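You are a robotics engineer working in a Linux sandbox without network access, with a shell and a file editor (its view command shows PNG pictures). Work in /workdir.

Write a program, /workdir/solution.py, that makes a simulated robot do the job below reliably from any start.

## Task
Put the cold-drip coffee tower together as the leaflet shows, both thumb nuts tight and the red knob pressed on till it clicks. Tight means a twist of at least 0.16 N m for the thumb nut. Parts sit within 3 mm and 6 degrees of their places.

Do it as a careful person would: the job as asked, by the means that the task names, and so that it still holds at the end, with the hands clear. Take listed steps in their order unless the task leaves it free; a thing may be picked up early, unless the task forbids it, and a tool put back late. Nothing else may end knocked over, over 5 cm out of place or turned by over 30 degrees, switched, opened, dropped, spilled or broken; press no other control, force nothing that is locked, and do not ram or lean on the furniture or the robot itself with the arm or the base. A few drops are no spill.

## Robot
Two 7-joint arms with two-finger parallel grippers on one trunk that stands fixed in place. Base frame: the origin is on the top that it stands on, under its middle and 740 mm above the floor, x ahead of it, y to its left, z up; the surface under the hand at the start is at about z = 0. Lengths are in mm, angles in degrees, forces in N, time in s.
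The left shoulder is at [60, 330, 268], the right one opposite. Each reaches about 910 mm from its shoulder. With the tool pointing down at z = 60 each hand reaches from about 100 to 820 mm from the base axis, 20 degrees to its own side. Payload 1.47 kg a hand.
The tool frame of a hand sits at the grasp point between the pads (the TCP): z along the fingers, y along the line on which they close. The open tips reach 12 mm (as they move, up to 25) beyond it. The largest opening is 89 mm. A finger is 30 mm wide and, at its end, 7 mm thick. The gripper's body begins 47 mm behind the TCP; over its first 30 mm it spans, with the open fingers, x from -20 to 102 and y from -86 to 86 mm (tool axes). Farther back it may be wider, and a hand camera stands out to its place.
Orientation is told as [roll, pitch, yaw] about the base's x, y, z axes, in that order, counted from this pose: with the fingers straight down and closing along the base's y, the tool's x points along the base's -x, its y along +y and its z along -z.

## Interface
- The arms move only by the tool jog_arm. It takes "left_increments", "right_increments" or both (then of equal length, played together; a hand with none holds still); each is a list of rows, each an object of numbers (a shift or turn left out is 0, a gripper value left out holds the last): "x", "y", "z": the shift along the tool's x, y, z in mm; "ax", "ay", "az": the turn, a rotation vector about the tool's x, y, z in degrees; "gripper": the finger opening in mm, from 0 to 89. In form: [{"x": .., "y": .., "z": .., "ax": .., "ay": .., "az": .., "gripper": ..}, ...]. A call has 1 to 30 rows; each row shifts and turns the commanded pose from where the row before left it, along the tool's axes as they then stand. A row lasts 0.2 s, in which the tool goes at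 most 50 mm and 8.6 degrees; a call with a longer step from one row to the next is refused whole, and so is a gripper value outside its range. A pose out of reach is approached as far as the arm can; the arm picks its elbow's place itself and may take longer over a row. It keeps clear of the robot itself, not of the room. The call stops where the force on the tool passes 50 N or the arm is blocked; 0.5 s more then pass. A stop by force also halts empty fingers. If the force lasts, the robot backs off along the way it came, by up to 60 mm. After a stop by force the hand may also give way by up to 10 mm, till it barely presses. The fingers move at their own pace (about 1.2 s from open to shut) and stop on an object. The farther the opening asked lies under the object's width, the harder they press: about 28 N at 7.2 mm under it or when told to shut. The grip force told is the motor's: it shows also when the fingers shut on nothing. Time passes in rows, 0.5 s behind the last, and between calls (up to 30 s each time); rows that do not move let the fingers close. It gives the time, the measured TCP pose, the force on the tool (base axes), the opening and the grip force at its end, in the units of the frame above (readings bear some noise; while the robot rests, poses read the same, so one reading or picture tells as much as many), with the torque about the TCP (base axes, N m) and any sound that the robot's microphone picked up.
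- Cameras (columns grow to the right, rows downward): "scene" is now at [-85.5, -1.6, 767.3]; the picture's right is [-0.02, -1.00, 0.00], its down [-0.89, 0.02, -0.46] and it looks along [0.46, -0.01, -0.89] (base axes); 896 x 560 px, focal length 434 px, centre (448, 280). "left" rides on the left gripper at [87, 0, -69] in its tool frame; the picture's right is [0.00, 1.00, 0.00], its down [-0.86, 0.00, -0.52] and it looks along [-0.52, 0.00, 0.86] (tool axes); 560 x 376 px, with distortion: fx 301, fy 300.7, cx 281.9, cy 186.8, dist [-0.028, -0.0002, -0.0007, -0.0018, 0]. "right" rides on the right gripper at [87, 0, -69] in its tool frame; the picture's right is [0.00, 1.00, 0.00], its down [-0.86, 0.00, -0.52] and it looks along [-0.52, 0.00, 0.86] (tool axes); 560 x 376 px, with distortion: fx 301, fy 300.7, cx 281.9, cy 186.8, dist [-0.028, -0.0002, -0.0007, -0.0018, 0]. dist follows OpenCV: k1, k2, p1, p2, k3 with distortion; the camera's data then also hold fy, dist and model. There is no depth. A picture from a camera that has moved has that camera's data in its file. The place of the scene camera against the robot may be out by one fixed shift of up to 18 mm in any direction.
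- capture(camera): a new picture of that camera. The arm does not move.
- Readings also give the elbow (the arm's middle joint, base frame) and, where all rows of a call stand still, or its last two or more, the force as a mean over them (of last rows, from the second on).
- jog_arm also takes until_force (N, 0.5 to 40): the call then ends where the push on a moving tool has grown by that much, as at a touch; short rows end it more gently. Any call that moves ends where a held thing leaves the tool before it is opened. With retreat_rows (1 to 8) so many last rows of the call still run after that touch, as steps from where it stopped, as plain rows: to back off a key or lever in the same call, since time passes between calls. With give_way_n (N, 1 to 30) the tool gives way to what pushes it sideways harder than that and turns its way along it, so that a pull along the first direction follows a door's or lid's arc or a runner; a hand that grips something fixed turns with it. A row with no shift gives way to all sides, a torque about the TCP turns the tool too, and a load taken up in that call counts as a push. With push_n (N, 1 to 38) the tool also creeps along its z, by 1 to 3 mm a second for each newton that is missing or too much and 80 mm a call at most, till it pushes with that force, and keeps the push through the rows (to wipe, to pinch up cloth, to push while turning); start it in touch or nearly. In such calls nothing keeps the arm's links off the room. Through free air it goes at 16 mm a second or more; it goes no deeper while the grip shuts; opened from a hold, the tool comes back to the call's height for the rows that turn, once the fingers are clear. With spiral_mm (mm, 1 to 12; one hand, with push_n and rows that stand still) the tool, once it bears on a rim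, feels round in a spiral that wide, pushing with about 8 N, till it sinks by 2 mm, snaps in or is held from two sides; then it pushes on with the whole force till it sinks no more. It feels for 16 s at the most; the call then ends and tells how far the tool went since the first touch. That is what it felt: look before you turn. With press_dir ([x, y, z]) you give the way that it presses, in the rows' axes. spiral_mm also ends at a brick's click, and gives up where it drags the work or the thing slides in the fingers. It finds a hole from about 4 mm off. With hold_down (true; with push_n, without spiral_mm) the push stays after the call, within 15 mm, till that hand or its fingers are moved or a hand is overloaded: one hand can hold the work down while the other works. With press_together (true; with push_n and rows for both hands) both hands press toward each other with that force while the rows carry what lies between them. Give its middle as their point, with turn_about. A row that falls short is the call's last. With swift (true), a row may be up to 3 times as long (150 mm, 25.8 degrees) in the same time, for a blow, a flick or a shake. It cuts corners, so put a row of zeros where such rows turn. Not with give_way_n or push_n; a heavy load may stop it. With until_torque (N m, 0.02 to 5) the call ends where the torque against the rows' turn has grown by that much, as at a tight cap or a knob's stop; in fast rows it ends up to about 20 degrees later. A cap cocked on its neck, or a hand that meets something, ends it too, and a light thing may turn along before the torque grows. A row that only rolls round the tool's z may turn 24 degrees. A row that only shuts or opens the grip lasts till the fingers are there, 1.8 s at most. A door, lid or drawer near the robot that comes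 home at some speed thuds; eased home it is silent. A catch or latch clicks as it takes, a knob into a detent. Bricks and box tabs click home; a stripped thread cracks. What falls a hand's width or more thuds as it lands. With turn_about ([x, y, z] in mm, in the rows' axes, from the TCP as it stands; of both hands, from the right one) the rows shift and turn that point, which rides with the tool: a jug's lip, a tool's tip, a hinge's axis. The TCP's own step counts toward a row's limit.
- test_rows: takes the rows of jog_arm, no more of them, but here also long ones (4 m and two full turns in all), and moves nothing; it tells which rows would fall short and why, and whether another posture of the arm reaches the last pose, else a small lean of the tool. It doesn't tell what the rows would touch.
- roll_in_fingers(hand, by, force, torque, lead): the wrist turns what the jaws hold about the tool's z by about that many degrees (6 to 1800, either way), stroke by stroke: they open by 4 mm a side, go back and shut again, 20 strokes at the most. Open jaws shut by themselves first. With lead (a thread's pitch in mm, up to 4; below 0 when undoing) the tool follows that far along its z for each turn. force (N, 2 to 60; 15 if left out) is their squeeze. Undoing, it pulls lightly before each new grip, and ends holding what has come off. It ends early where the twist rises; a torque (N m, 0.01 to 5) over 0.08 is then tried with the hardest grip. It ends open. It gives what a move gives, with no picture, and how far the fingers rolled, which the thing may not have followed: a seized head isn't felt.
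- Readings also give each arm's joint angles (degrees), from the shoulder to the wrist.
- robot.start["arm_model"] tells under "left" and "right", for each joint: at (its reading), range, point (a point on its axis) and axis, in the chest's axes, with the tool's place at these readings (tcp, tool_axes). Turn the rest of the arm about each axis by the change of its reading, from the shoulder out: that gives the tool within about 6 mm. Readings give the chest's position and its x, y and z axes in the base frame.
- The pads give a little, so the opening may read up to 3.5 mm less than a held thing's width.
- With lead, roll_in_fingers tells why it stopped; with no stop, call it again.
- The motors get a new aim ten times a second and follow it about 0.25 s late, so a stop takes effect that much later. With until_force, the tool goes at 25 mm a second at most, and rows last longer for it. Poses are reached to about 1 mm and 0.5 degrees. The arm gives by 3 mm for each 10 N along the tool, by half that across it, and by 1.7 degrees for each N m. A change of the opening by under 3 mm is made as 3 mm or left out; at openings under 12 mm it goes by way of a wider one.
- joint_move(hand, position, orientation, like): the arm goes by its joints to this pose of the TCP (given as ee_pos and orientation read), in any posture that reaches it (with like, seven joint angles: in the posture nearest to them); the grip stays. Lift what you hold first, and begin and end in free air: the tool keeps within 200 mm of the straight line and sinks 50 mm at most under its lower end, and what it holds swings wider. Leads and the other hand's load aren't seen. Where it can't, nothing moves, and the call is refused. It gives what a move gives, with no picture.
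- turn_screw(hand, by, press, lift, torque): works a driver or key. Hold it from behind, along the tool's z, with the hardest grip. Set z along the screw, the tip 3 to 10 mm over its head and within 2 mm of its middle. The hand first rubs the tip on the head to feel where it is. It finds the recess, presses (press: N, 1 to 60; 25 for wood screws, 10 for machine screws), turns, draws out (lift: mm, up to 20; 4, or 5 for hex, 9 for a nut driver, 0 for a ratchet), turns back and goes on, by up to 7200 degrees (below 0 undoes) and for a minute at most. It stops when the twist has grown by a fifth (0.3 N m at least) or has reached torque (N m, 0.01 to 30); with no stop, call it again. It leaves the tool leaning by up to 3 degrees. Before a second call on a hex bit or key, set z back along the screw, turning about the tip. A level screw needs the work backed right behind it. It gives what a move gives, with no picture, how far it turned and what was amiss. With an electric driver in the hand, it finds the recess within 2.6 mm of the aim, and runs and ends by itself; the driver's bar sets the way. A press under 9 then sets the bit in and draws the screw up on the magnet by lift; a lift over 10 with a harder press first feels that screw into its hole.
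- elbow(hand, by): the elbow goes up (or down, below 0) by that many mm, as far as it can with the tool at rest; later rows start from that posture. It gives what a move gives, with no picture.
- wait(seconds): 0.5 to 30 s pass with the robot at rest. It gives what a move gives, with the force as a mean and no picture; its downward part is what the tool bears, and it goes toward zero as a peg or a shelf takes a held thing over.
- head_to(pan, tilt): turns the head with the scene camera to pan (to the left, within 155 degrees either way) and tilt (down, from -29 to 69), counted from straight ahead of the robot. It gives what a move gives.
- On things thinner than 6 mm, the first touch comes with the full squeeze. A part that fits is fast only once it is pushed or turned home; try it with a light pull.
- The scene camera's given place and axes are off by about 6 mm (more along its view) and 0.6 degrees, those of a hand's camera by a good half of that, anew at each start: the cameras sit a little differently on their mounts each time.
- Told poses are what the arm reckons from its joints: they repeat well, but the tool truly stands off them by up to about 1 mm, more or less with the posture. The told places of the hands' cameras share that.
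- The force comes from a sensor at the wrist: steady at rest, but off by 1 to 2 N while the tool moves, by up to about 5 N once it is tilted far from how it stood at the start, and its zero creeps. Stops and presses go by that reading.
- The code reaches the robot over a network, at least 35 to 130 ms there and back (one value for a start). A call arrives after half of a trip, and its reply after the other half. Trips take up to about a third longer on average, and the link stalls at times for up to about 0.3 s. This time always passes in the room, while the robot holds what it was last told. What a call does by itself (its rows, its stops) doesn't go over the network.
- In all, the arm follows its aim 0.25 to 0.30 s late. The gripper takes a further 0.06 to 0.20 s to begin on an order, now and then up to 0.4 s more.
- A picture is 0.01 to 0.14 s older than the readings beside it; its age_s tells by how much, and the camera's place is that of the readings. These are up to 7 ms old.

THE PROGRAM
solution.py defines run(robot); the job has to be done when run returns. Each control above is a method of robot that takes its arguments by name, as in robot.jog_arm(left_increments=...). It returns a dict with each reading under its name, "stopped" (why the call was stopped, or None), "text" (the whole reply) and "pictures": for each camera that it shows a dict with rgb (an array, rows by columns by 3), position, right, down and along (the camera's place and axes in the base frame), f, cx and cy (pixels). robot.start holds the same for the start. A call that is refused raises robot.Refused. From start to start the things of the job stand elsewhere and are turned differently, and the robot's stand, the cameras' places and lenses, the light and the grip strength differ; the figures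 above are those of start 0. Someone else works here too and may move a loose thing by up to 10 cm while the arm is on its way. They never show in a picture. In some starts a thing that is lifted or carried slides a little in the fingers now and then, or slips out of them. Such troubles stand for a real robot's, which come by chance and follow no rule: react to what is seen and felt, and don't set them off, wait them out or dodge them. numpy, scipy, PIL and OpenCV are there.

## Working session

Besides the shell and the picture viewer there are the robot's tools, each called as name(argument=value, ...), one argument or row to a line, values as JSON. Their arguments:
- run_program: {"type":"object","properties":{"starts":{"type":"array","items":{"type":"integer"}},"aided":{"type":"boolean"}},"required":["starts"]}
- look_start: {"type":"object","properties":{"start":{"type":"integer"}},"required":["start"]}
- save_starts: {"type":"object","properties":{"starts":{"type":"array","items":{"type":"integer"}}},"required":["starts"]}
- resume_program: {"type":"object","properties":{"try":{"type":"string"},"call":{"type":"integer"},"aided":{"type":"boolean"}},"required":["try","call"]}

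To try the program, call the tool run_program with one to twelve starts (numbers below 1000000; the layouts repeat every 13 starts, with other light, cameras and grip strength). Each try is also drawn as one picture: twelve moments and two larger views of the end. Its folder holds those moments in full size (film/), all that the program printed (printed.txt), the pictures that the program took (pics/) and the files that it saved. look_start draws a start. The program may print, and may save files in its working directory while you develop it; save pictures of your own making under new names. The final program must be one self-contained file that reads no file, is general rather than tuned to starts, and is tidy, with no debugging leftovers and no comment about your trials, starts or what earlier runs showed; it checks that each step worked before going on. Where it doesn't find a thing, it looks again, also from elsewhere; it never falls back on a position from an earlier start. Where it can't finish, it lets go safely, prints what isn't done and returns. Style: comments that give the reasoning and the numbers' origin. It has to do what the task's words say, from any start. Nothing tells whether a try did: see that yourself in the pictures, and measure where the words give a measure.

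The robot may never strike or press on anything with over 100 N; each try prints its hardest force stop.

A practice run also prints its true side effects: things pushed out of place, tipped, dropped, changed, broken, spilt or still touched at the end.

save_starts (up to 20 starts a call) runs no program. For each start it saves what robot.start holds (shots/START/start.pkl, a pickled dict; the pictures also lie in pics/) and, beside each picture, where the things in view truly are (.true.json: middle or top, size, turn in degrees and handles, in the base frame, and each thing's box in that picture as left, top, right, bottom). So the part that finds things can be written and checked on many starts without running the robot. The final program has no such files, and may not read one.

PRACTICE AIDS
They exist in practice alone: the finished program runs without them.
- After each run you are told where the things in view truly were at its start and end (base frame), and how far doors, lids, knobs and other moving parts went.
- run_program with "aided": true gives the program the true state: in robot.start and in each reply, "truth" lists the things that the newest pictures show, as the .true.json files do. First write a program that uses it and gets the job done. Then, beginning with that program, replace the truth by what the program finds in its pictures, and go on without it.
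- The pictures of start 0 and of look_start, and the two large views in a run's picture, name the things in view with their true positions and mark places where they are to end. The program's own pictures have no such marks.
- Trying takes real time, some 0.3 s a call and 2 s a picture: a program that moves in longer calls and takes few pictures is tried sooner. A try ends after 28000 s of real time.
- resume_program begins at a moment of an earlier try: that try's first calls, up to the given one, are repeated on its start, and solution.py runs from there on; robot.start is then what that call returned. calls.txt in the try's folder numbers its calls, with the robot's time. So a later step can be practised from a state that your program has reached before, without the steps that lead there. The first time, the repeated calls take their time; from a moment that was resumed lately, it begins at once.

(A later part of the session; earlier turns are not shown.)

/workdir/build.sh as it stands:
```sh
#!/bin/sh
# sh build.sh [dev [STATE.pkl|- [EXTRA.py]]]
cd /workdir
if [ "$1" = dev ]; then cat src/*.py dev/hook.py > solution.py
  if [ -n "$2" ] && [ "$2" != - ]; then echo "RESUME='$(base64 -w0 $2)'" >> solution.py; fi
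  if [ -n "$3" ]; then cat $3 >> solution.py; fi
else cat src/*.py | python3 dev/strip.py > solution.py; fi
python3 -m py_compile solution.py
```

```bash
cd /workdir; cat src/60_survey.py src/70_plan.py
```

```text
# ---------------------------------------------------------------- finding the parts

# Large and plain things come first: once found, they can't be taken for others.
SEARCH_ORDER = ("leaflet", "base", "tank", "walnut", "beech", "holder", "lid", "dish", "funnel",
                "cylinder", "carafe", "filter", "knob", "nut", "nut")
# Poses to look from, in rounds: x, y, z and the camera's side for the left hand,
# mirrored for the right. All lie over the leaflet, which is 265 mm high.
LOOKOUTS = ((), ((190, 50, 330, 0), (520, 220, 420, 0)),
            ((330, 220, 430, 110), (330, 400, 430, -120), (620, 150, 380, -20), (120, 130, 380, -60)))
SOCKET = np.array([40.0, 0.0, 6.0])  # where the valve stands in its holder


def off_by(thing, mm, degrees):
    """How far off a thing may be, for `fit`. One that stands can hardly rise or lean."""
    yaw = 0 if thing.is_round else degrees
    return thing, (mm, mm, 0.4, 0.2, 0.2, yaw) if thing.stands else (1.5, 1.5, 1.5, 2, 2, yaw)


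class Survey(Cell):
    """Finds the things on the table, and keeps an eye on them."""

    def __init__(self, robot):
        super().__init__(robot)
        self.scene_mount = np.zeros(7)

    def look(self, arm):
        return arm.look(self.other(arm).body())

    def overview(self):
        picture = self.link("capture", camera="scene")["pictures"]["scene"]
        view = View(picture, self.arms[0].body() + self.arms[1].body())
        view.correct(self.scene_mount)
        return view

    def look_from(self, arm, poses):
        """Pictures from those of the poses that the hand can get to."""
        views = []
        for p, R in poses:
            if self.way_gap(arm, [(p, R)], arm.skin()) > 10:
                try:
                    self.travel(arm, p, R)
                except Trouble:
                    continue
                views.append(self.look(arm))
        self.park(arm)
        return views

    def outline_table(self, view):
        """The hands keep over the table, for a wall may stand right behind any edge,
        and over the strip in which the arms stand and their elbows swing."""
        green = cv2.morphologyEx((view.odds["table"] > 0.6).astype(np.uint8), cv2.MORPH_OPEN, np.ones((7, 7)))
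        _, labels, stats, _ = cv2.connectedComponentsWithStats(green)
        pixels = np.argwhere(labels == 1 + stats[1:, cv2.CC_STAT_AREA].argmax())[::7, ::-1]
        top = view.on_level(pixels, 0)[:, :2]
        self.table = ConvexHull(top).equations
        self.room = ConvexHull(np.vstack([top, list(itertools.product((-400, 400), (-450, 450)))])).equations

    def refine(self, thing, views, reaches=(7, 5, 3, 2, 2)):
        """Fits a standing thing to its edges in the nearest views. Gives the share
        of them that was found, or None if no view shows it."""
        top = thing.p + thing.height * UP
        views = [v for v in views if v.shows(v.project(top), 10) and not v.hidden(top[None], self.things(thing))[0]]
        views = sorted(views, key=lambda v: length(v.eye - top))[:4]
        return fit([off_by(thing, 5, 3)], views, self.things(thing), reaches=reaches)[0] if views else None

    def is_gone(self, thing, views):
        """Whether the bare table shows where a thing was known to stand; through the clear carafe it shows by half."""
        return any(view.share("table", thing, self.things(thing)) > 0.8 for view in views)

    def missing(self, kinds):
        kinds = list(kinds)
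        for thing in self.loose + self.tower:
            if thing.kind in kinds:
                kinds.remove(thing.kind)
        return kinds

    def search(self, kinds, views):
        """Looks for things of these kinds in the pictures, by colour and then by their edges."""
        chart, found = Map(views), []
        for kind in kinds:
            score, thing = chart.best(kind, self.things())
            note("found", kind, score, thing.p, thing.yaw)
            # Clear things score 0.2 to 0.6, the others over 0.4; the arms' white flanges pass for a filter at 0.4.
            if score > (0.5 if kind == "filter" else 0.2):
                self.loose.append(thing)
                found.append(thing)
                if kind == "holder":
                    self.find_valve(thing, views)
        for thing in found:
            shelves = [t for t in self.loose if t.kind in ("walnut", "beech") and thing.is_round]
            thing.p[2] = 10 * any(t.distance(thing.p + 5 * UP[None])[0] < 0 for t in shelves)
        # Until the cameras are trued on the base, the pictures don't agree on edges.
        self.prune([t for t in found if self.tower], views)

    def prune(self, things, views):
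        """Forgets those of the things whose edges the pictures don't bear out."""
        for thing in things:
            found = None if thing.kind == "leaflet" else self.refine(thing, views)
            note("refined", thing.kind, found, thing.p, thing.yaw)
            if found is not None and found < 0.3:
                self.loose.remove(thing)

    def find_valve(self, holder, views):
        """The holder looks alike from both ends, but for the valve in one of them."""
        self.loose = [t for t in self.loose if t.kind != "valve" or not t.stands]
        if self.missing(["valve"]) and "valve" not in self.fallen:
            ends = [holder.moved(holder.p, holder.R @ turn_z(half)) for half in (0, 180)]
            stems = [Thing("stem", end.world(SOCKET), solids=SHAPES["valve"][2:]) for end in ends]
            brass = [sum(view.share("brass", stem, self.things(holder)) for view in views) for stem in stems]
            note("valve", brass)
            holder.R = ends[int(np.argmax(brass))].R
            self.loose.append(Thing("valve", holder.world(SOCKET)))

    def rounds(self):
        """Pictures from ever more places."""
        for spots in LOOKOUTS:
            views = []
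            for arm, mirror in zip(self.arms, (1, -1)):
                views += self.look_from(arm, [(np.array([x, mirror * y, z], float), tool_axes(mirror * side))
                                              for x, y, z, side in spots])
            yield views if spots else [self.overview()] + [self.look(arm) for arm in self.arms]

    def survey(self, views=()):
        """Brings the stock of standing things up to date, looking from more places
        while one is missing. Gives all the pictures."""
        views = list(views)
        for number, more in enumerate(self.rounds()):
            views += more
            if number == 1:
                self.loose = [t for t in self.loose if t.kind == "leaflet" or not self.is_gone(t, views)]
                self.prune([t for t in self.loose if t.stands], views)
            if number >= 1:
                self.search([kind for kind in self.missing(SEARCH_ORDER) if kind not in self.fallen], views)
                if not set(self.missing(SEARCH_ORDER)) - set(self.fallen):
                    break
        return views

    def calibrate(self, arm):
        """Finds the hand camera's mount error from views of the tower's base, with the wrist turned all ways."""
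        out = flat(self.base.p) - arm.shoulder
        over = arm.shoulder + unit(out) * np.clip(length(out), 260, 570)
        spots = ((0, 380, -120), (0, 270, -120), (0, 270, -40), (0, 270, 40), (0, 270, 120), (70, 290, 120))
        views = self.look_from(arm, [(over - back * unit(out) + z * UP, tool_axes(bearing(out) + twist))
                                     for back, z, twist in spots])
        self.tower[0] = Map(views, self.base.p[:2], 200).best("base", self.things(self.base))[1]
        found, = fit([off_by(self.base, 10, 3)], views, mount=arm.mount, reaches=(16, 12, 8, 5, 3, 2, 2))
        self.move_tower(self.base.moved(self.base.p))
        note("calibrated", arm.side, arm.mount, found, self.base.p, self.base.yaw)
        if found < 0.6:
            raise Trouble(f"the {arm.side} camera doesn't make out the tower's base")
        return views

    def get_bearings(self):
        """Finds the base and the leaflet roughly, trues all cameras on the base, then finds the rest."""
        for arm in self.arms:
            arm.go([(flat(arm.pose[0]) + max(arm.pose[0][2], 400) * UP, arm.pose[1])])
        for arm in self.arms:
            arm.swing(arm.home)
        self.link("head_to", pan=0, tilt=62)
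        self.outline_table(self.overview())
        views = []
        for more in self.rounds():
            views += more
            self.search(self.missing(("leaflet", "base")), views)
            if not self.missing(("leaflet", "base")):
                break
        self.tower = [t for t in self.loose if t.kind == "base"]
        if not self.tower:
            raise Trouble("the tower's base is nowhere to be seen")
        self.loose.remove(self.base)
        self.choose_homes()
        views = [view for arm in self.arms for view in self.calibrate(arm)]
        # The scene camera may be 25 mm out, more than the fit catches: start from the plain shift.
        self.scene_mount[:] = 0
        scene = self.overview()
        seen = Map([scene], self.base.p[:2], 200).best("base", self.things(self.base))[1]
        self.scene_mount[:3] = flat(self.base.p - seen.p) @ scene.told_axes
        scene.correct(self.scene_mount)
        found, = fit([(self.base, np.zeros(6))], [scene], mount=self.scene_mount, reaches=(9, 7, 5, 3, 2, 2))
        note("scene", found, self.scene_mount)
        for leaflet in self.loose[:]:
            self.loose[0] = Map([scene], leaflet.p[:2], 320).best("leaflet", self.things(leaflet))[1]
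        self.survey(views)


# ---------------------------------------------------------------- choosing grasps

# One step of the leaflet. The part is lined up on `onto`, `x` mm along it. Its
# foot ends `seat` mm over the table, and the close fit begins `entry` mm above
# that. It is gripped across `width`, with the fingertips `tips` mm over its foot.
Step = collections.namedtuple("Step", "kind onto seat entry width tips x", defaults=[0.0])
STEPS = [
    Step("carafe", "base", 16.0, 6.5, 45, 52.5),
    Step("funnel", "carafe", 71.0, 7.0, 48, 7.5),
    Step("walnut", "base", 118.0, 77.5, 58, 2.5),
    Step("cylinder", "walnut", 98.0, 30.0, 42, 43.0),
    Step("filter", "cylinder", 102.0, 54.0, 6, 58.0),
    Step("dish", "filter", 150.0, 24.0, 46, 7.0),
    Step("beech", "base", 196.0, 21.0, 58, 2.5),
    Step("nut", "base", 211.5, 5.5, 24, 5.0, -POST_X),
    Step("nut", "base", 211.5, 5.5, 24, 5.0, POST_X),
    Step("tank", "beech", 186.0, 20.0, 56, 52.0),
    Step("valve", "tank", 178.0, 31.0, 8, 88.0),
    Step("lid", "valve", 257.5, 29.0, 56, 7.5),
    Step("knob", "valve", 277.5, 8.5, 20, 4.0),
]
STEP_OF = {step.kind: step for step in STEPS}
# Where a toppled part is gripped: the height along its axis, and its width there.
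WAISTS = {"carafe": (16, 58), "funnel": (12, 48), "cylinder": (31, 52), "filter": (22, 6), "dish": (10.5, 46),
          "nut": (9, 24), "tank": (42, 56), "valve": (56, 8), "lid": (10.5, 56), "knob": (7, 20)}
# A way to hold a part: the fingers lean by `tilt`, the hand is `shift` mm off the
# middle toward its camera, which is on the side of that bearing.
Grasp = collections.namedtuple("Grasp", "score arm tilt shift width camera opening")
# Low over the table the hand tilts from where its camera meets the top to where its wrist does.
TILTS = (-40, 62)


def grasp_pose(thing, grasp):
    """Where the tool must be to hold a thing. Tilted, a corner of the 31 mm wide fingers hangs lower."""
    R, corner = tool_axes(grasp.camera, grasp.tilt), 15.5 * abs(np.sin(np.radians(grasp.tilt)))
    if thing.is_toppled:
        tips = thing.world((0, 0, WAISTS[thing.kind][0]))
        tips[2] = max(tips[2] - 8, max(thing.rims()[:, 2].min(), 0) + 2 + corner)
        if thing.lean > 135:
            # Only that low corner gets at a flat part, so it comes onto the axis.
            tips += 15.5 * np.sign(grasp.tilt) * flat(R[:, 0])
    else:
        leaning, height = righting(thing.R[:, 2]).T, max(STEP_OF[thing.kind].tips, 2.5 + corner)
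        R, tips = leaning @ R, thing.p + leaning @ (grasp.shift * heading(grasp.camera) + height * UP)
    return tips - tip_reach(grasp.width) * R[:, 2], R


def upright_tilt(held):
    """The tilt of the tool at which a thing, given in the tool's frame, is upright."""
    return float(np.degrees(np.arctan2(held.R[0, 2], -held.R[2, 2])))


def rest_pose(held, spot, grasp):
    """Where the tool must be to lower a held thing on a spot, with the fingers clear of the table."""
    R = tool_axes(grasp.camera, grasp.tilt)
    part = held.carried_by(np.zeros(3), R)
    tips = hand_points(round(grasp.width))
    lowest = min(part.rims()[:, 2].min(), (tips[tips[:, 2] > 0] @ R[2]).min() - 2 + spot[2])
    return spot - flat(part.middle) - lowest * UP, R


def way_out(kind, p, R):
    """From a grasp straight up, out of any socket, then back along the fingers."""
    lifted = p + (36 if kind == "valve" else 8) * UP
    return [(p, R)] + [(lifted - back * R[:, 2], R) for back in (0, 25, 50, 75)]


class Planner(Survey):
    """Chooses the hand, the side to grip from, and where to set a part down."""

    def __init__(self, robot):
        super().__init__(robot)
        self.tried = collections.Counter()  # grasps begun, by part, arm and tilt

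    def seat_of(self, step):
        """The part where it belongs, on the axis of what takes it."""
        onto = next(t for t in self.tower if t.kind == step.onto)
        return Thing(step.kind, flat(onto.world((step.x, 0, onto.height))) + step.seat * UP, R=self.base.R)

    def over_tower(self, part):
        """How far a part must rise to pass above the whole tower."""
        return max(t.p[2] + t.height for t in self.tower) + 18 - part.rims()[:, 2].min()

    def is_on_tower(self, part):
        return part.middle[2] > 22 and self.base.distance(flat(part.middle)[None] + 10 * UP)[0] < 5

    def way_to(self, thing, grasp):
        """The poses from a grasp of a thing into the open; in the tower the only way is up."""
        p, R = grasp_pose(thing, grasp)
        if not self.is_on_tower(thing) or thing.is_toppled:
            return way_out(thing.kind, p, R)
        return [(p + rise * UP, R) for rise in (0, 8, *np.linspace(16, max(self.over_tower(thing), 40), 8))]

    def best_grasp(self, grasps, way_of, close, but=(), least=1.5):
        """The grasp with the most room along its way. The `close` things are bound to
        be near the fingers; they only must not be touched."""
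        ways = [way_of(grasp) for grasp in grasps]
        costs = []
        for grasp, way in zip(grasps, ways):
            _, distance, twist = grasp.arm.polar(*way[0])
            # In mm of room: a wound wrist, a stretched arm and tight fingers cost a little.
            costs.append(abs(twist) / 90 + abs(distance - 420) / 200 + (20 + grasp.width - grasp.opening) / 4)
        best = grasps[0]._replace(score=-np.inf)
        for k in np.argsort(costs):
            # Past 10 mm more room is no gain.
            needed = max(best.score + costs[k], least)
            if needed >= 10:
                break
            arm, skin = grasps[k].arm, hand_points(grasps[k].opening)
            gap = min(self.way_gap(arm, ways[k], skin, [*close, *but], needed), 10)
            if gap > needed and self.way_gap(arm, ways[k][:3], skin, but) > min(least, 0.5):
                best = grasps[k]._replace(score=gap - costs[k])
        return best

    def best_side(self, thing, arm, tilt, shift, spares=(20, 10, 4), but=(), least=1.5):
        """The best side from which to hold a thing where it is."""
        width = WAISTS[thing.kind][1] if thing.is_toppled else STEP_OF[thing.kind].width
        if not thing.is_round:
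            sides = bearing(righting(thing.R[:, 2]) @ thing.R[:, 0]) + np.array([0, 180])
        elif thing.is_toppled and thing.lean < 170:
            # Where room is short, the shutting fingers may turn it a little.
            sides = bearing(thing.R[:, 2]) + np.array([0, 180] if least else [0, 180, 20, 200, -20, 160])
        else:
            sides = np.arange(0, 360, 5.0 if self.is_on_tower(thing) else 10.0)
        under = [t for t in self.tower[1:] if t.p[2] + t.height < thing.p[2] + STEP_OF[thing.kind].tips + 12]
        grasps = [Grasp(0, arm, tilt, shift, width, camera, width + spare) for camera in sides for spare in spares]
        if thing.is_toppled:
            # Of the two sides, the one from which the hand has less far to tilt to stand it up.
            needs = [abs(upright_tilt(thing.seen_from(*grasp_pose(thing, grasp))) - np.mean(TILTS)) for grasp in grasps]
            grasps = [grasp for grasp, need in zip(grasps, needs) if need < min(needs) + 20]
        return self.best_grasp(grasps, lambda grasp: self.way_to(thing, grasp), [thing, *under], but, least)

    def side_for_seat(self, seat, grasp):
        return self.best_side(seat, grasp.arm, grasp.tilt, grasp.shift, spares=(12,))

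    def plan(self, thing, seat=None, but=(), least=1.5):
        """The best grasp of a thing, and whether it can go from there straight into
        its seat; None if no hand can get at it."""
        options = []
        for tilt in (62, 52, 42, -40, 30, -30, 15, -15, 0) if thing.is_toppled else (0, 15, -15, 30, -30, 42, -42):
            for arm, shift in itertools.product(self.arms, (0,) if thing.is_round else (0, 20, -20, 40, -40)):
                # A grasp that was tried twice in vain gives way to others.
                cost = abs(tilt) / 8 + abs(shift) / 10 + 8 * (self.tried[thing.kind, arm, tilt] // 2)
                pick = self.best_side(thing, arm, tilt, shift, but=but, least=least)
                if not np.isfinite(pick.score):
                    continue
                if thing.is_toppled:
                    # What counts most is how nearly upright it can be set down.
                    need = upright_tilt(thing.seen_from(*grasp_pose(thing, pick)))
                    options.append((pick.score - cost - abs(need - np.clip(need, *TILTS)) / 2, pick, False))
                    continue
                if seat:
                    place = self.side_for_seat(seat, pick)
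                    options.append((min(pick.score, place.score + 4) - cost, pick, True))
                # Setting a part down on the way is worth as much as 6 mm of room; the valve can't stand.
                if thing.kind != "valve":
                    options.append((pick.score - cost - 6, pick, False))
            options = [option for option in options if np.isfinite(option[0])]
            if options and not thing.is_toppled and tilt <= 0 and max(o[0] for o in options) > 4 - abs(tilt) / 4:
                break
        return max(options, key=lambda option: option[0])[1:] if options else None

    def in_the_way(self, thing):
        """A part that stands on a shelf or over its edge."""
        for other in self.loose:
            if other.kind in STEP_OF and other.is_round and other.kind != "valve" and not thing.is_round:
                if thing.distance(flat(other.middle)[None] + thing.middle[2] * UP)[0] < other.radius + 2:
                    return other
        return None

    def blocker(self, thing):
        """The nearest part without which a hand could get at a thing."""
        others = [t for t in self.loose if t.kind in STEP_OF and t.kind != "valve" and t is not thing]
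        for other in sorted(others, key=lambda t: length(t.p - thing.p))[:3]:
            if self.plan(thing, but=[other]) and self.plan(other):
                return other
        return None

    def free_spots(self, kind):
        """Places on the table with room for a part, the best first."""
        spots = np.array([(x, y, 0.0) for x in range(160, 600, 30) for y in range(-420, 421, 30)])
        spots = spots[depth_in(self.table, spots) > 120]
        room = np.min([t.distance(spots + z * UP, exact=300) for t in self.things() for z in (5, 60, 150)], axis=0)
        room -= Thing(kind, (0, 0, 0)).radius
        # 70 mm round it let the open hand in from any side; the middle suits both arms.
        worth = np.minimum(room, 70) - np.linalg.norm(spots - (330, 0, 0), axis=1) / 12
        return [spots[k] for k in np.argsort(-worth)[:60] if room[k] > 15]

    def plan_rest(self, arm, seat=None):
        """Where and how to set the held part down: upright, so that it can go from there into its
        seat, and the valve in its holder. If the hand can't tilt so far, a part from its side
        is laid in the open as it was, and one from its head is tipped over as far as can be."""
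        held, need, spots = arm.held, upright_tilt(arm.held), self.free_spots(arm.held.kind)
        sockets = [holder.world(SOCKET) for holder in self.loose if holder.kind == "holder"]
        options = []
        if TILTS[0] - 12 < need < TILTS[1] + 12:
            options += [(spot, need) for spot in (sockets if held.kind == "valve" else spots[:30])]
        if held.kind != "valve" and abs(need - np.clip(need, *TILTS)) < 12 or abs(wrap(need - arm.grasp.tilt)) > 135:
            options += [(spot, share * np.clip(need, *TILTS)) for share in (1, 0.85) for spot in spots[:30]]
        options += [(spot, arm.grasp.tilt) for spot in spots]
        for choosy, (spot, tilt) in itertools.product((seat and held.kind != "valve", False), options):
            grasps = [arm.grasp._replace(tilt=float(tilt), camera=camera, opening=arm.grasp.width + 20)
                      for camera in range(0, 360, 10)]
            down = self.best_grasp(grasps, lambda grasp: way_out(held.kind, *rest_pose(held, spot, grasp)), [])
            if down.score > 0 and (not choosy or (self.plan(Thing(held.kind, spot, down.camera), seat) or (None, False))[1]):
                return spot, down
        raise Trouble(f"there is no room to set the {held.kind} down")
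```

```bash
cd /workdir; cat src/75_handle.py src/80_build.py
```

```text
# ---------------------------------------------------------------- taking up and setting down

TOUCH = 4.0  # N; the wrist's reading wanders by 1 to 2 N on the move


def between_pads(held):
    """A thing in the tool's frame as the shut fingers leave it: centred, with its y on their closing line."""
    axis = unit(held.R[:, 2] * (1, 0, 1))
    side = np.array([0, 1.0 if held.is_round else np.sign(held.R[1, 1]), 0])
    middle = held.middle * (1, 0, 1)
    return held.moved(middle - axis * held.height / 2, np.c_[np.cross(side, axis), side, axis])


class Handler(Planner):
    """Takes parts up, watches them in the fingers, and sets them down."""

    def approach(self, thing, grasp):
        """Brings the open hand over a part and has a close look at it and its neighbours."""
        arm = grasp.arm
        self.travel(arm, *self.way_to(thing, grasp)[-1])
        arm.grip(grasp.opening)
        view = self.look(arm)
        views = [view, self.overview()]
        for other in self.loose + [self.base]:
            if other.kind != "leaflet" and self.is_gone(other, views):
                raise Trouble(f"the {other.kind} is no longer where it was")
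        # A part that doesn't stand has just been seen from all round, which one view can't better.
        if thing.stands:
            found, = fit([off_by(thing, 8, 4)], [view], self.things(thing), reaches=(12, 9, 6, 3, 2, 2))
            note("hover", found, thing.p, thing.yaw)
            if found < 0.35:
                raise Trouble(f"the {thing.kind} doesn't show where it was expected")
        for other in self.loose:
            if other is not thing and other.kind != "leaflet" and length(other.p - thing.p) < other.radius + 130:
                self.refine(other, [view])

    def lift_out(self, arm, top):
        """Lifts a part that is cocked in the tower; where it catches, levels it a little and goes on."""
        for _ in range(6):
            if not arm.move([(flat(arm.aim[0]) + top * UP, arm.aim[1])], step=3, touch=7):
                return
            part = arm.held.carried_by(*arm.pose)
            swing = turn(turn_vector(righting(part.R[:, 2])) * min(1, 5 / max(part.lean, 1)))
            arm.move([(part.middle + swing @ (arm.aim[0] - part.middle), swing @ arm.aim[1])])
        raise Trouble(f"the {arm.held.kind} is caught in the tower")

    def pick(self, thing, grasp):
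        arm = grasp.arm
        self.approach(thing, grasp)
        if not thing.is_round and thing.stands:
            grasp = grasp._replace(camera=grasp.camera + wrap(thing.yaw - grasp.camera, 180))
        way = self.way_to(thing, grasp)
        arm.go(way[-1:])
        try:
            # A touch in the last 3 mm is a fingertip on what the part lies on.
            if arm.move(way[-2::-1], step=5, touch=TOUCH) and length(arm.pose[0] - way[0][0]) > 3:
                raise Trouble(f"the hand met something on its way to the {thing.kind}")
            # 10 mm under the width gives the full 28 N.
            arm.grip(grasp.width - 10)
            if abs(arm.opening - grasp.width + 0.5) > 2.5:
                raise Trouble(f"the fingers didn't close on the {thing.kind}")
            part = between_pads(thing.seen_from(*arm.pose)).carried_by(*arm.pose)
            spread = (3, 1, 0.4, 0.3, 0.3) if thing.stands else (3, 1, 3, 1, 5)
            found, = fit([(part, spread + (0 if part.is_round else 1,))], [self.look(arm)], self.things(thing), reaches=(8, 6, 3, 2, 2))
            arm.held, arm.grasp = part.seen_from(*arm.pose), grasp
            note("held", found, arm.held.p, upright_tilt(arm.held), arm.opening)
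            self.loose.remove(thing)
            if self.is_on_tower(thing):
                self.lift_out(arm, way[-1][0][2])
            else:
                arm.move(way[1:], step=15)
        except Trouble:
            if arm.held:
                self.fallen[thing.kind] = arm.let_go(grasp.opening)
            arm.grip(grasp.opening)
            arm.move([pose for pose in way[1:] if pose[0][2] > arm.aim[0][2]], step=15)
            raise

    def pose_for(self, arm, goal, camera):
        """The tool's pose that stands the held part upright on the goal, the camera near that bearing."""
        R = righting(arm.pose[1] @ arm.held.R[:, 2]) @ arm.pose[1]
        swing = wrap(camera - camera_side(R))
        if not arm.held.is_round:
            swing += wrap(goal.yaw - bearing(R @ arm.held.R[:, 0]) - swing, 180)
        R = turn_z(swing) @ R
        return goal.p - R @ arm.held.p, R

    def find_in_hand(self, arm, view):
        """Looks how the part lies in the fingers now. One picture hardly tells a slide down
        from a shift away, so a slide is believed only if it fits clearly better."""
        known = arm.held.carried_by(*arm.pose)
        yaw = 0 if known.is_round else 1
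        # The part's y is the closing line, along which the fingers hold it fast.
        guesses = [(0, (1.2, 0.7, 0.3, 0.3, 0.3, yaw), (4, 3, 2, 2), 0.12),
                   (3, (1, 0.5, 1.5, 0.3, 0.3, yaw), (4, 3, 2, 2), 0.0),
                   (6.5, (1, 0.5, 1.5, 0.3, 0.3, yaw), (4, 3, 2, 2), 0.0),
                   (0, (4, 0.5, 4, 0.4, 3, yaw), (14, 10, 6, 4, 3, 2, 2), -0.04)]
        fits = []
        for slid, spread, reaches, credit in guesses:
            part = known.moved(known.p - slid * UP)
            fits.append((fit([(part, spread)], [view], self.things(), reaches=reaches)[0] + credit, part))
        found, part = max(fits, key=lambda pair: pair[0])
        note("in hand", np.array([f for f, _ in fits]), (part.p - known.p) @ known.R, turn_vector(known.R.T @ part.R))
        if found > 0.4:
            arm.held = part.seen_from(*arm.pose)

    def sink(self, arm, z, force):
        """Lowers the tool toward a height till the held part bears, and gives how far it is still over that."""
        touched = arm.shift(min(z - 7 - arm.pose[0][2], -4) * UP, step=1.5, touch=force)
        note("down", touched, arm.pose[0][2] - z, arm.pose[0], arm.reading("force"))
        return arm.pose[0][2] - z

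    def put_down(self, arm, seat=None):
        """Stands the held part on the table, or the valve in its holder."""
        kind, righted = arm.held.kind, arm.held.carried_by(*arm.pose).is_toppled
        spot, grasp = self.plan_rest(arm, seat)
        note("rest", spot, grasp[2:], grasp.score, upright_tilt(arm.held))
        self.travel(arm, *way_out(kind, *rest_pose(arm.held, spot, grasp))[-1])
        view = self.look(arm)
        self.find_in_hand(arm, view)
        if spot[2]:
            holder = next(t for t in self.loose if t.kind == "holder")
            fit([off_by(holder, 3, 2)], [view], self.things(holder) + [arm.held.carried_by(*arm.pose)])
            spot = holder.world(SOCKET)
        if abs(upright_tilt(arm.held) - grasp.tilt) < 5:
            grasp = grasp._replace(tilt=upright_tilt(arm.held))
        way = way_out(kind, *rest_pose(arm.held, spot, grasp))
        try:
            arm.move(way[:0:-1], step=5, touch=TOUCH)
            left = self.sink(arm, way[0][0][2], TOUCH)
            if left > 10 and spot[2]:
                arm.press(7, spiral_mm=5)
                left = self.sink(arm, way[0][0][2], TOUCH)
            if left > 12:
                raise Trouble(f"something is in the way of the {kind}")
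            part = arm.let_go(grasp.opening)
            note("put down", part.p, part.lean)
            if righted or part.lean > 5:
                self.fallen[kind] = part
            else:
                self.loose.append(Thing(kind, flat(part.p) + spot[2] * UP, part.yaw))
        finally:
            if not arm.held:
                arm.grip(grasp.opening)
            arm.move([pose for pose in way[1:] if pose[0][2] > arm.aim[0][2]], step=15)

    def fetch(self, step):
        """Takes the next part up. Gives the arm if the part can go into the tower in that grip;
        else the part, or one that was in its way, has been set down in the open."""
        seat = self.seat_of(step)
        choice = [t for t in self.loose if t.kind == step.kind]
        if not choice:
            raise Trouble(f"the {step.kind} is nowhere to be seen")
        thing = min(choice, key=lambda t: length(t.p - seat.p))
        other = self.in_the_way(thing)
        plan = None if other else self.plan(thing, seat)
        if plan is None:
            other = other or self.blocker(thing)
            if other:
                thing, seat = other, None
            plan = self.plan(thing, seat) or self.plan(thing, seat, least=0.0)
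        if plan is None:
            raise Trouble(f"no hand can get at the {thing.kind}")
        grasp, direct = plan
        self.tried[thing.kind, grasp.arm, grasp.tilt] += 1
        note("plan", thing.kind, grasp.arm.side, grasp[2:], grasp.score, direct)
        self.pick(thing, grasp)
        if direct:
            return grasp.arm
        self.put_down(grasp.arm, seat)
        return None


# ---------------------------------------------------------------- building

NUT_DOWN = 206.0  # mm; the foot of a nut that bears on the beech shelf
STROKE = 138.0  # degrees that the wrist turns to either side of its middle


class Builder(Handler):
    """Sets held parts into the tower, tightens the nuts and presses the knob on."""

    def find_tower(self, view, but=()):
        """Looks where the base is. If that view shows too little of it, the scene camera is asked."""
        base, others = self.base.moved(self.base.p), self.things(self.base) + list(but)
        found, = fit([(base, (3, 3, 0.3, 0.1, 0.1, 1))], [view], others, reaches=(6, 4, 3, 2, 2))
        note("tower", found, base.p, base.yaw)
        if found > 0.3:
            self.move_tower(base)
        elif fit([(base, (3, 3, 0.3, 0.1, 0.1, 1))], [self.overview()], others, reaches=(3, 2, 2))[0] < 0.3:
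            raise Trouble("the tower doesn't show where it was")

    def measure(self, step, arm, close=True):
        """Looks where the tower and the held part are, in one and the same
        picture, so that the errors of arm and camera fall out."""
        view = self.look(arm)
        self.find_in_hand(arm, view)
        part = arm.held.carried_by(*arm.pose)
        self.find_tower(view, [part])
        onto = next(t for t in self.tower if t.kind == step.onto)
        if onto is not self.base and close:
            before = onto.p
            spread = (1, 1, 0.2, 0.1, 0.1, 0 if onto.is_round else 0.3)
            seen, = fit([(onto, spread)], [view], self.things(onto) + [part], reaches=(4, 3, 2, 2))
            note("onto", seen, onto.p - before)
            if seen < 0.25 and onto is self.tower[-1]:
                raise Trouble(f"the {onto.kind} has been knocked out of place")

    def line_up(self, arm, goal, above):
        """Brings the held part's foot to `above` mm over the goal, within half a millimetre.

        The motors take no step under 1 mm or half a degree, so the hand backs off
        by more than that and comes again, which lands anew to about 0.25 mm."""
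        for attempt in range(6):
            part = arm.held.carried_by(*arm.pose)
            miss = goal.p + above * UP - part.p
            twist = 0.0 if part.is_round else wrap(goal.yaw - part.yaw, 180)
            if length(miss[:2]) + POST_X * abs(np.radians(twist)) / 2 < 0.4 + 0.05 * attempt and abs(miss[2]) < 1.5:
                break
            gain = 1.0 if attempt == 0 else 0.6
            p, R = arm.aim[0] + gain * miss, turn_z(gain * twist) @ arm.aim[1]
            arm.move([(p + (2.5, 2.5, 4), turn_z(0 if part.is_round else 1.5) @ R), (p, R)], rest=2)
        note("  line", attempt, miss, twist)

    def insert(self, step, arm, camera):
        """Lowers the held part into its seat. Where it stands on a rim, the hand gives way
        to the chamfers, then feels round for the hole, then lifts it and looks again."""
        def lower():
            # A shelf rubs on both posts, and its chamfers have to shove the arm aside.
            return self.sink(arm, step.seat - (arm.pose[1] @ arm.held.p)[2], 7 if arm.held.is_round else 12)

        above, before = step.entry + 4, np.inf
        for attempt in range(4):
            self.measure(step, arm)
            seat = self.seat_of(step)
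            p, R = self.pose_for(arm, seat, camera)
            arm.move([(p + above * UP, R)], rest=2)
            self.line_up(arm, seat, above)
            left = lower()
            # Giving way lets the wrist turn too, which would jam a shelf on its posts.
            if left > 2 and seat.is_round:
                arm.press(10, rows=20, give_way_n=1)
                left = lower()
            if left > 2:
                self.find_in_hand(arm, self.look(arm))
                left = lower()
            if left > max(2, min(8, step.entry - 3)):
                arm.press(7, spiral_mm=3 + attempt)
                left = lower()
            # Well inside, or no deeper on the third try: it may be home and have slid in the fingers.
            if left < 2 or left < 8 and (left < step.entry - 8 or attempt > 1 and abs(left - before) < 1):
                return
            above, before = min(left + 6, step.entry + 4), left
            arm.shift(7 * UP)
        raise Trouble(f"the {step.kind} doesn't go into its seat")

    def sits_right(self, part, step):
        """Whether a part is down in its seat and upright, within the 3 mm and 6 degrees that
        are asked. The seat then holds it sideways better than the camera can tell."""
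        off = part.p - self.seat_of(step).p
        lowest = NUT_DOWN - step.seat if step.kind == "nut" else 0
        return length(off[:2]) < 4.5 and lowest - 3 < off[2] < 2.4 and part.lean < 4.5

    def place(self, step, arm):
        """Brings the held part into the tower, lets go, and looks whether it sits right."""
        seat = self.seat_of(step)
        grasp = self.side_for_seat(seat, arm.grasp)
        note("place", grasp[2:], grasp.score)
        if not np.isfinite(grasp.score):
            raise Trouble(f"the hand has no room to bring the {step.kind} in")
        high = self.over_tower(seat)
        p, R = self.pose_for(arm, seat, grasp.camera)
        self.travel(arm, p + high * UP, R)
        self.measure(step, arm, close=False)
        p, R = self.pose_for(arm, self.seat_of(step), grasp.camera)
        arm.go([(p + high * UP, R)])
        try:
            # A touch on the way down is left to the insertion, which lifts and looks again.
            arm.move([(p + (step.entry + 10) * UP, R)], step=5, touch=TOUCH)
            self.insert(step, arm, grasp.camera)
            part = arm.let_go(grasp.opening)
            part.p[2] = seat.p[2]
            self.tower.append(part)
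            # From 30 mm higher the part is in the middle of the picture.
            arm.shift(30 * UP, step=15)
            view = self.look(arm)
        finally:
            if not arm.held:
                arm.grip(grasp.opening)
            arm.move([(flat(arm.aim[0]) + (p[2] + high + 10) * UP, arm.aim[1])], step=15)
        self.find_tower(view)
        found, = fit([(part, (1.5, 1.5, 1, 1, 1, 0 if part.is_round else 1))], [view], self.things(part), reaches=(5, 3, 2, 2))
        note("check", found, self.base.local(part.p), part.lean)
        if found < 0.35 or not self.sits_right(part, step):
            raise Trouble(f"the {step.kind} doesn't seem to sit right")

    def arms_for(self, spot):
        """The arm that is out already first, else the one that reaches the spot with more ease."""
        return sorted(self.arms, key=lambda arm: (arm.is_parked, abs(length(flat(spot) - arm.shoulder) - 430)))

    def pull_up(self, arm, width):
        """Turns a nut that is down against the shelf, and tells whether the wrist felt 0.18 N m:
        the 0.16 that are asked and the reading's noise. The pads slip at about 0.25 N m,
        so turning on over two more of the nut's twelve corners can't strip the thread."""
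        arm.order("wait", seconds=0.5)
        zero = arm.reading("wrist_torque")[2]
        arm.grip(width - 10)
        # Shutting on the corners twists the wrist by itself, and the stop counts from there.
        twist = arm.reading("wrist_torque")[2] - zero
        felt = arm.roll(150, step=5.2, torque=float(np.clip(0.18 - twist, 0.05, 0.4)))
        note("pull", twist, felt, arm.polar(*arm.pose)[2], arm.reading("force"), arm.reading("wrist_torque")[2] - zero)
        arm.roll(65, step=5)
        note("pulled", arm.reading("force"), arm.reading("wrist_torque")[2] - zero)
        return felt

    def tighten(self, step):
        """Runs a nut down in strokes of the wrist, and pulls it up past the torque that is asked."""
        nut = self.tower[-1]
        # The fingertips stay 5 mm over the shelf, and have the knurl at any height of the nut.
        p = flat(self.seat_of(step).p) + (NUT_DOWN + 5 + tip_reach(step.width)) * UP
        for arm in self.arms_for(p):
            turns = [tool_axes(bearing(p - arm.shoulder) + twist) for twist in np.linspace(STROKE, -STROKE, 12)]
            if self.way_gap(arm, [(p, R) for R in turns], hand_points(step.width + 10), self.tower) > 3:
                break
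        else:
            raise Trouble("no hand has room to turn the nut")
        R = turns[0]
        arm.grip(step.width + 10)
        self.travel(arm, p + 30 * UP, R)
        self.find_tower(self.look(arm))
        p[:2] = self.seat_of(step).p[:2]
        arm.go([(p + 30 * UP, R)])
        try:
            arm.go([(p + 4 * UP, R)], step=5, touch=TOUCH)
            down = False
            # The nut goes down in six turns, or eight strokes.
            for stroke in range(16):
                arm.move([(p + (2, 2, 4), R), (p, R)], rest=2)
                if not down:
                    arm.grip(step.width - 10)
                    if arm.opening < step.width - 3.5:
                        raise Trouble("the nut isn't on its post")
                    # The thread's lead is 1 mm a turn; running free, the nut takes under 0.05 N m.
                    down = arm.roll(2 * STROKE, sink=2 * STROKE / 360, torque=0.1)
                    note("stroke", stroke, down, arm.polar(*arm.pose)[2], arm.pose[0] - p, arm.reading("force"), arm.reading("wrist_torque"))
                elif self.pull_up(arm, step.width):
                    break
                arm.grip(step.width + 10)
                arm.roll(arm.polar(*arm.pose)[2] - STROKE)
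            else:
                raise Trouble("the nut doesn't come tight")
        finally:
            arm.grip(step.width + 10)
            arm.shift(30 * UP, step=10)
        view, nut.p = self.look(arm), flat(p) + NUT_DOWN * UP
        found, raised = (fit([(t, (1, 1, 0.5, 0.5, 0.5, 0))], [view], self.things(nut), reaches=(4, 3, 2, 2))[0]
                         for t in (nut, nut.moved(nut.p + 5 * UP)))
        note("nut", found, raised, self.base.local(nut.p))
        if found < max(raised, 0.25):
            raise Trouble("the nut isn't down on the shelf")

    def press_on(self):
        """Presses on the knob with the shut fingers, harder and harder, till it clicks."""
        knob = self.tower[-1]
        top = knob.p + (knob.height + tip_reach(0)) * UP
        for arm, twist in itertools.product(self.arms_for(top), (0, 45, -45, 90, -90)):
            R = tool_axes(bearing(top - arm.shoulder) + twist)
            if self.way_gap(arm, [(top + 5 * UP, R)], hand_points(0), [knob]) > 8:
                break
        else:
            raise Trouble("no hand has room over the knob")
        self.travel(arm, top + 30 * UP, R)
        arm.grip(0)
        try:
            for force in (18, 28, 38, None):
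                arm.move([(top + 5 * UP, R)], step=5)
                arm.move([(top - 8 * UP, R)], step=1.5, touch=TOUCH)
                if force:
                    # Under load the arm drifts sideways; giving way spares the tower that.
                    arm.press(force, rows=12, give_way_n=3)
                else:
                    # Push fits take up to 45 N, more than can be asked for: this ends at the robot's own 50 N.
                    arm.shift(-32 * UP, step=1.2)
                note("press", force, arm.pose[0] - top, arm.reading("force"), self.link.sounds)
                if "snap" in self.link.sounds:
                    return
        finally:
            arm.move([(top + 40 * UP, R)], step=15)
        raise Trouble("the knob doesn't click")
```

```bash
cd /workdir; cat src/90_job.py dev/hook.py; cat dev/show.py dev/ends.py
```

```text
# ---------------------------------------------------------------- the whole job

class Job(Builder):
    """Follows the leaflet step by step, and takes stock anew whenever something goes wrong."""

    def __init__(self, robot):
        super().__init__(robot)
        self.done = 0  # steps that are finished

    def round_about(self, spot):
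        """Slanting views of a spot from all round, as far as the hands get there."""
        views = []
        for distance, arm in itertools.product((260, 340), self.arms_for(spot)):
            turns = [tool_axes(bearing(spot - arm.shoulder) + twist, -15) for twist in (-130, -45, 45, 130)]
            arm.grip(89)
            views += self.look_from(arm, [(spot - R @ (arm.camera[0] + distance * arm.camera[1][2]), R) for R in turns])
            if len(views) >= 4:
                break
        return views[:5]

    def examine(self, kind, spot):
        """Looks for a fallen part round a spot, and enters it in the stock if it is there."""
        step = STEPS[min(len(self.tower), len(STEPS)) - 1]
        seats = [self.seat_of(step)] if step.kind == kind and length(flat(spot - self.base.p)) < 150 else []
        for _ in range(2):
            views = self.round_about(spot)
            score, part = locate(kind, views, self.things(), spot, [seat.moved(seat.p) for seat in seats])
            note("located", kind, spot, len(views), score, part.middle, part.lean)
            # Far from the spot it was only at the edge of the views.
            if score < 0.3 or length(part.middle - spot) < 70:
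                break
            spot = part.middle
        if score < 0.45:
            return False
        if not part.is_round and part.lean > 90:
            part = flipped(part)
        if seats and self.sits_right(part, step):
            self.tower.append(part)
        elif part.lean < 6 and part.p[2] < 3:
            self.loose.append(Thing(kind, flat(part.p), bearing(righting(part.R[:, 2]) @ part.R[:, 0])))
        else:
            self.loose.append(part)
        return True

    def find_fallen(self, kind, last):
        """Looks under where a part was last, then wherever on the table its colour shows."""
        if last:
            top = max(t.p[2] + t.height for t in self.tower[1:] or [Thing(kind, (0, 0, 0))])
            near = length(flat(last.middle - self.base.p)) < 110
            if near:
                self.unseen = [Thing("air", self.base.p, solids=[Solid("glass", 0, top + last.height, 40)])]
            found = self.examine(kind, flat(self.base.p) + top * UP if near else flat(last.middle) + 20 * UP)
            self.unseen = []
            if found:
                return True
        views = [view for more in self.rounds() for view in more]
        space = Space(kind, views, self.things(), (-100, -700, -3), (950, 700, 80), 6.0)
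        space.colour[depth_in(self.table, space.grid) < 0] = -1
        spots = []
        for part in space.poses(30):
            if all(length(part.middle - spot) > 100 for spot in spots):
                spots.append(part.middle)
        return any(self.examine(kind, spot) for spot in spots[:3])

    def find_base(self):
        """Makes sure of the tower's place; it may have been pushed."""
        for arm in self.arms:
            self.park(arm)
        scene, base = self.overview(), self.base.moved(self.base.p)
        if fit([off_by(base, 3, 1)], [scene], self.things(self.base), reaches=(3, 2, 2))[0] < 0.4:
            base = Map([scene], base.p[:2], 220).best("base", self.fixed)[1]
            base.R = turn_z(self.base.yaw + wrap(base.yaw - self.base.yaw, 180))
            if fit([off_by(base, 8, 4)], [scene], self.fixed)[0] > 0.4:
                self.move_tower(base)

    def take_stock(self, troubles, at_tower):
        """Frees the hands, and looks again at all that the trouble may have changed."""
        for arm in self.arms:
            if arm.held:
                self.put_down(arm)
        slipped = [arm.lost for arm in self.arms if arm.lost]
        self.fallen.update({part.kind: part for part in slipped})
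        for arm in self.arms:
            arm.lost = None
        top = self.tower[-1]
        if at_tower and not slipped and top is not self.base and not (top.kind == "nut" and self.done == len(self.tower) - 1):
            self.tower.pop()
            if not self.examine(top.kind, top.middle):
                self.fallen[top.kind] = top
            self.done = min(self.done, len(self.tower) - 1)
        if not slipped:
            self.find_base()
            known = {thing.kind: thing for thing in self.loose}
            # A part that has failed twice may not stand as it seems to.
            for thing in self.loose[:]:
                if thing.kind == STEPS[self.done].kind and not at_tower and (troubles > 1 or not thing.stands):
                    self.loose.remove(thing)
                    self.fallen[thing.kind] = thing
                    break
            self.survey()
            for kind in self.missing(step.kind for step in STEPS):
                self.fallen.setdefault(kind, known.get(kind))

    def advance(self, step):
        """Does the next thing toward a step, and tells whether the step is finished."""
        while self.fallen:
            kind, last = next(iter(self.fallen.items()))
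            self.find_fallen(kind, last)
            del self.fallen[kind]
        if len(self.tower) - 1 == self.done:
            self.at_tower = False
            self.link.sounds.clear()
            arm = self.fetch(step)
            if not arm:
                return False
            self.at_tower = True
            self.place(step, arm)
        self.at_tower = True
        if step.kind == "nut":
            self.tighten(step)
        if step.kind == "knob" and "snap" not in self.link.sounds:
            self.press_on()
        return True

    def run(self):
        self.get_bearings()
        self.build()

    def build(self):
        self.at_tower = False
        troubles, troubled = collections.Counter(), False
        while self.done < len(STEPS) and troubles[self.done] < 6 and sum(self.tried.values()) < 12:
            note("STEP", self.done, troubles[self.done])
            try:
                if troubled:
                    self.take_stock(troubles[self.done], self.at_tower)
                    troubled = False
                if self.advance(STEPS[self.done]):
                    self.done += 1
                    self.tried.clear()
            except Trouble as trouble:
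                note("TROUBLE", trouble, self.link.sounds)
                print(f"{STEPS[self.done].kind}: {trouble}")
                troubles[self.done] += 1
                troubled = True
                if "nowhere" in str(trouble): return
        for arm in self.arms:
            self.park(arm)
        print("done", self.done)


def run(robot):
    Job(robot).run()


# ======== dev hooks
import sys, pickle, traceback, time, copy, base64
np.set_printoptions(precision=2, suppress=True, linewidth=200)
NAMES={'tower base':'base','glass carafe':'carafe','drip funnel':'funnel','walnut shelf':'walnut','grounds cylinder':'cylinder','stemmed filter':'filter','spreader dish':'dish','beech shelf':'beech','water tank':'tank','drip valve':'valve','tank lid':'lid','thumb nut':'nut','valve knob':'knob','draining holder':'holder','leaflet':'leaflet'}
JOB=[]; LOG=[]; LOOKS=[]; CALLS=[0]; START=[]; RESUME=None
pk=lambda ts:[(t.kind,t.p,t.R) for t in ts]
def save_state(name):
    j=JOB[0]
    pickle.dump(dict(start=START[0],now={k:v for k,v in j.link.now.items() if k not in('pictures','truth')},calls=CALLS[0],loose=pk(j.loose),tower=pk(j.tower),done=j.done,scene=j.scene_mount,table=j.table,room=j.room,
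        arms=[dict(mount=a.mount,home=a.home,aim=a.aim,lost=pk([a.lost])[0] if a.lost else None,held=pk([a.held])[0] if a.held else None,grasp=a.grasp._replace(arm=None)._asdict() if a.grasp else None) for a in j.arms]),open(f'state_{name}_call{CALLS[0]}.pkl','wb'))
def load_state(s,robot):
    class F: start=s['start']
    j=Job(F); j.link.robot=robot; j.link.now.update(s['now']); T=lambda x:Thing(x[0],x[1],R=x[2]) if x else None
    j.loose,j.tower=[T(x) for x in s['loose']],[T(x) for x in s['tower']]; j.done,j.scene_mount,j.table,j.room=s['done'],s['scene'],s['table'],s['room']
    for a,d in zip(j.arms,s['arms']):
        a.mount,a.aim,a.lost,a.held=d['mount'],d['aim'],T(d['lost']),T(d['held']); a.set_home(d['home'])
        a.grasp=Grasp(**{k:d['grasp'].get(k,0) for k in Grasp._fields})._replace(arm=a) if d['grasp'] else None
    CALLS[0]=s['calls']; START[:]=[s['start']]
    return j
def note(*a):
    j=JOB[0]
    if a[0]=='STEP': save_state('%02d'%a[1]+('t%d'%a[2] if a[2] else ''))
    LOG[0].write('%.0f #%d '%(j.link.now['t'],len(LOOKS)-1)+' '.join(('%.2f'%x if isinstance(x,float) else str(np.array(x,float)) if isinstance(x,tuple) else str(x)) for x in a).replace('\n',' | ')+'\n'); LOG[0].flush()
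_call=Link.__call__
def _logged(self,control,**kw):
    r=_call(self,control,**kw); CALLS[0]+=1
    LOG[1].write('%s %s -> %s\n'%(control,{k:(len(v) if k.endswith('increments') else v) for k,v in kw.items()},r.get('text','').replace('\n',' | ')[:2000]))
    if control=='capture':
        j=JOB[0]; c=kw['camera']; pic=dict(r['pictures'][c]); name='look_%03d'%len(LOOKS); LOOKS.append(name)
        cv2.imwrite(name+'.png',pic.pop('rgb')[:,:,::-1])
        arm=[a for a in j.arms if a.side==c]
        pickle.dump(dict(pic=pic,camera=c,state={k:v for k,v in self.now.items() if k not in('pictures','truth')},truth=r.get('truth'),loose=pk(j.loose),tower=pk(j.tower),scene=j.scene_mount.copy(),
            mount=arm[0].mount.copy() if arm else None,cam=arm[0].camera if arm else None,held=pk([arm[0].held])[0] if arm and arm[0].held else None),open(name+'.pkl','wb'))
    return r
Link.__call__=_logged
_init=Job.__init__
def _i(self,robot):
    JOB.append(self); s=dict(robot.start); s.pop('truth',None)
    s['pictures']={c:{k:v for k,v in p.items() if k!='rgb'} for c,p in s['pictures'].items()}; START.append(s)
    _init(self,robot)
Job.__init__=_i
_run=run
def main(robot):
    if RESUME: load_state(pickle.loads(base64.b64decode(RESUME)),robot).build()
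    else: _run(robot)
def run(robot):
    LOG.extend([open('log.txt','w'),open('wire.txt','w')]); t0=time.process_time()
    try: main(robot)
    except Exception:
        LOG[0].write(traceback.format_exc()); print(traceback.format_exc()[-300:])
    note('END cpu',time.process_time()-t0)
    for f in LOG: f.close()
"""show.py RUN:i[:x0,y0,x1,y1] ... -> tmp/a.png (overlay of held/tower)"""
import sys; exec(open('/workdir/dev/v.py').read())
ims=[]; S=int(os.environ.get('S',2)); per=int(os.environ.get('N',3))
for a in sys.argv[1:]:
    run,i,*b=a.split(':'); run=glob.glob(f'/workdir/runs/{run}*')[0].split('/')[-1] if not os.path.isdir('/workdir/runs/'+run) else run
    o=look(run,int(i)); box=[int(x) for x in b[0].split(',')] if b else None
    ts=([o.held] if o.held else [])+([] if os.environ.get('H') else o.tower+[t for t in o.loose if t.kind!='leaflet'])
    im=overlay(o.view,[] if os.environ.get('RAW') else ts,S,box).copy(); cv2.putText(im,f'{run[-6:]}:{i}',(3,14),0,.5,(0,255,255),1); ims.append(im)
h=max(i.shape[0] for i in ims); w=max(i.shape[1] for i in ims)
ims=[cv2.copyMakeBorder(i,0,h-i.shape[0],0,w-i.shape[1],0) for i in ims]; per=min(per,len(ims))
ims+=[np.zeros_like(ims[0])]*(-len(ims)%per)
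cv2.imwrite('/workdir/tmp/a.png',np.vstack([np.hstack(ims[k:k+per]) for k in range(0,len(ims),per)]))
"""ends.py PREFIX: true places of the tower's parts relative to the base, from the last aided looks"""
import sys; exec(open('/workdir/dev/v.py').read())
for run in sorted(glob.glob(f'/workdir/runs/{sys.argv[1]}*')):
    seen={}
    for f in sorted(glob.glob(run+'/look_*.pkl'))[-14:]:
        for t in pickle.load(open(f,'rb'))['truth'] or []:
            k=NAMES.get(t['name'])
            if k: seen[k+('' if k!='nut' else str(int(t['centre'][1]//40)))]=t
    if 'base' not in seen: continue
    b=seen['base']; R=turn_z(b['yaw'])
    print(run[-12:],' '.join('%s(%.1f,%.1f,%.1f)'%(k,*((np.array(t['centre'])-b['centre'])@R)[:2],t['foot_top_z'][0]) for k,t in seen.items() if k not in('base','leaflet','holder')))
if len(sys.argv)>2: print(t)
```

```bash
cd /workdir; cat dev/x_drop.py > tmp/x.py; cat tmp/plans.py >> tmp/x.py; sh build.sh dev - tmp/x.py; tail -8 solution.py
```

```text
def main(robot):
    b=next(t['centre'][:2] for t in robot.start['truth'] if t['name']=='tower base')
    name=min(PLANS,key=lambda k:length(np.subtract(k,b)))
    j=Job(robot); j.get_bearings(); PLANS[name](j)
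PLANS={(350,20):lambda j:table_test(j,[('funnel','flip'),('cylinder','tip'),('nut','tip'),('dish','flip'),('carafe','tip'),('filter','tip')]),
 (290,0):lambda j:table_test(j,[('knob','tip'),('lid','flip'),('valve','tip'),('tank','tip'),('funnel','drop'),('cylinder','drop')]),
 (290,-49):lambda j:tower_test(j,{0:[(6,5,0)],1:[(8,-7,0)],2:[(0,5,0)],3:[(-7,6,0)],4:[(5,7,0)],5:[(-6,-6,0)],6:[(4,3,0)]},6),
 (340,189):lambda j:tower_test(j,{7:[(5,4,0)],9:[(4,-4,0)],10:[(7,7,0)],11:[(-6,6,0)],12:[(4,4,0)]},12)}
```

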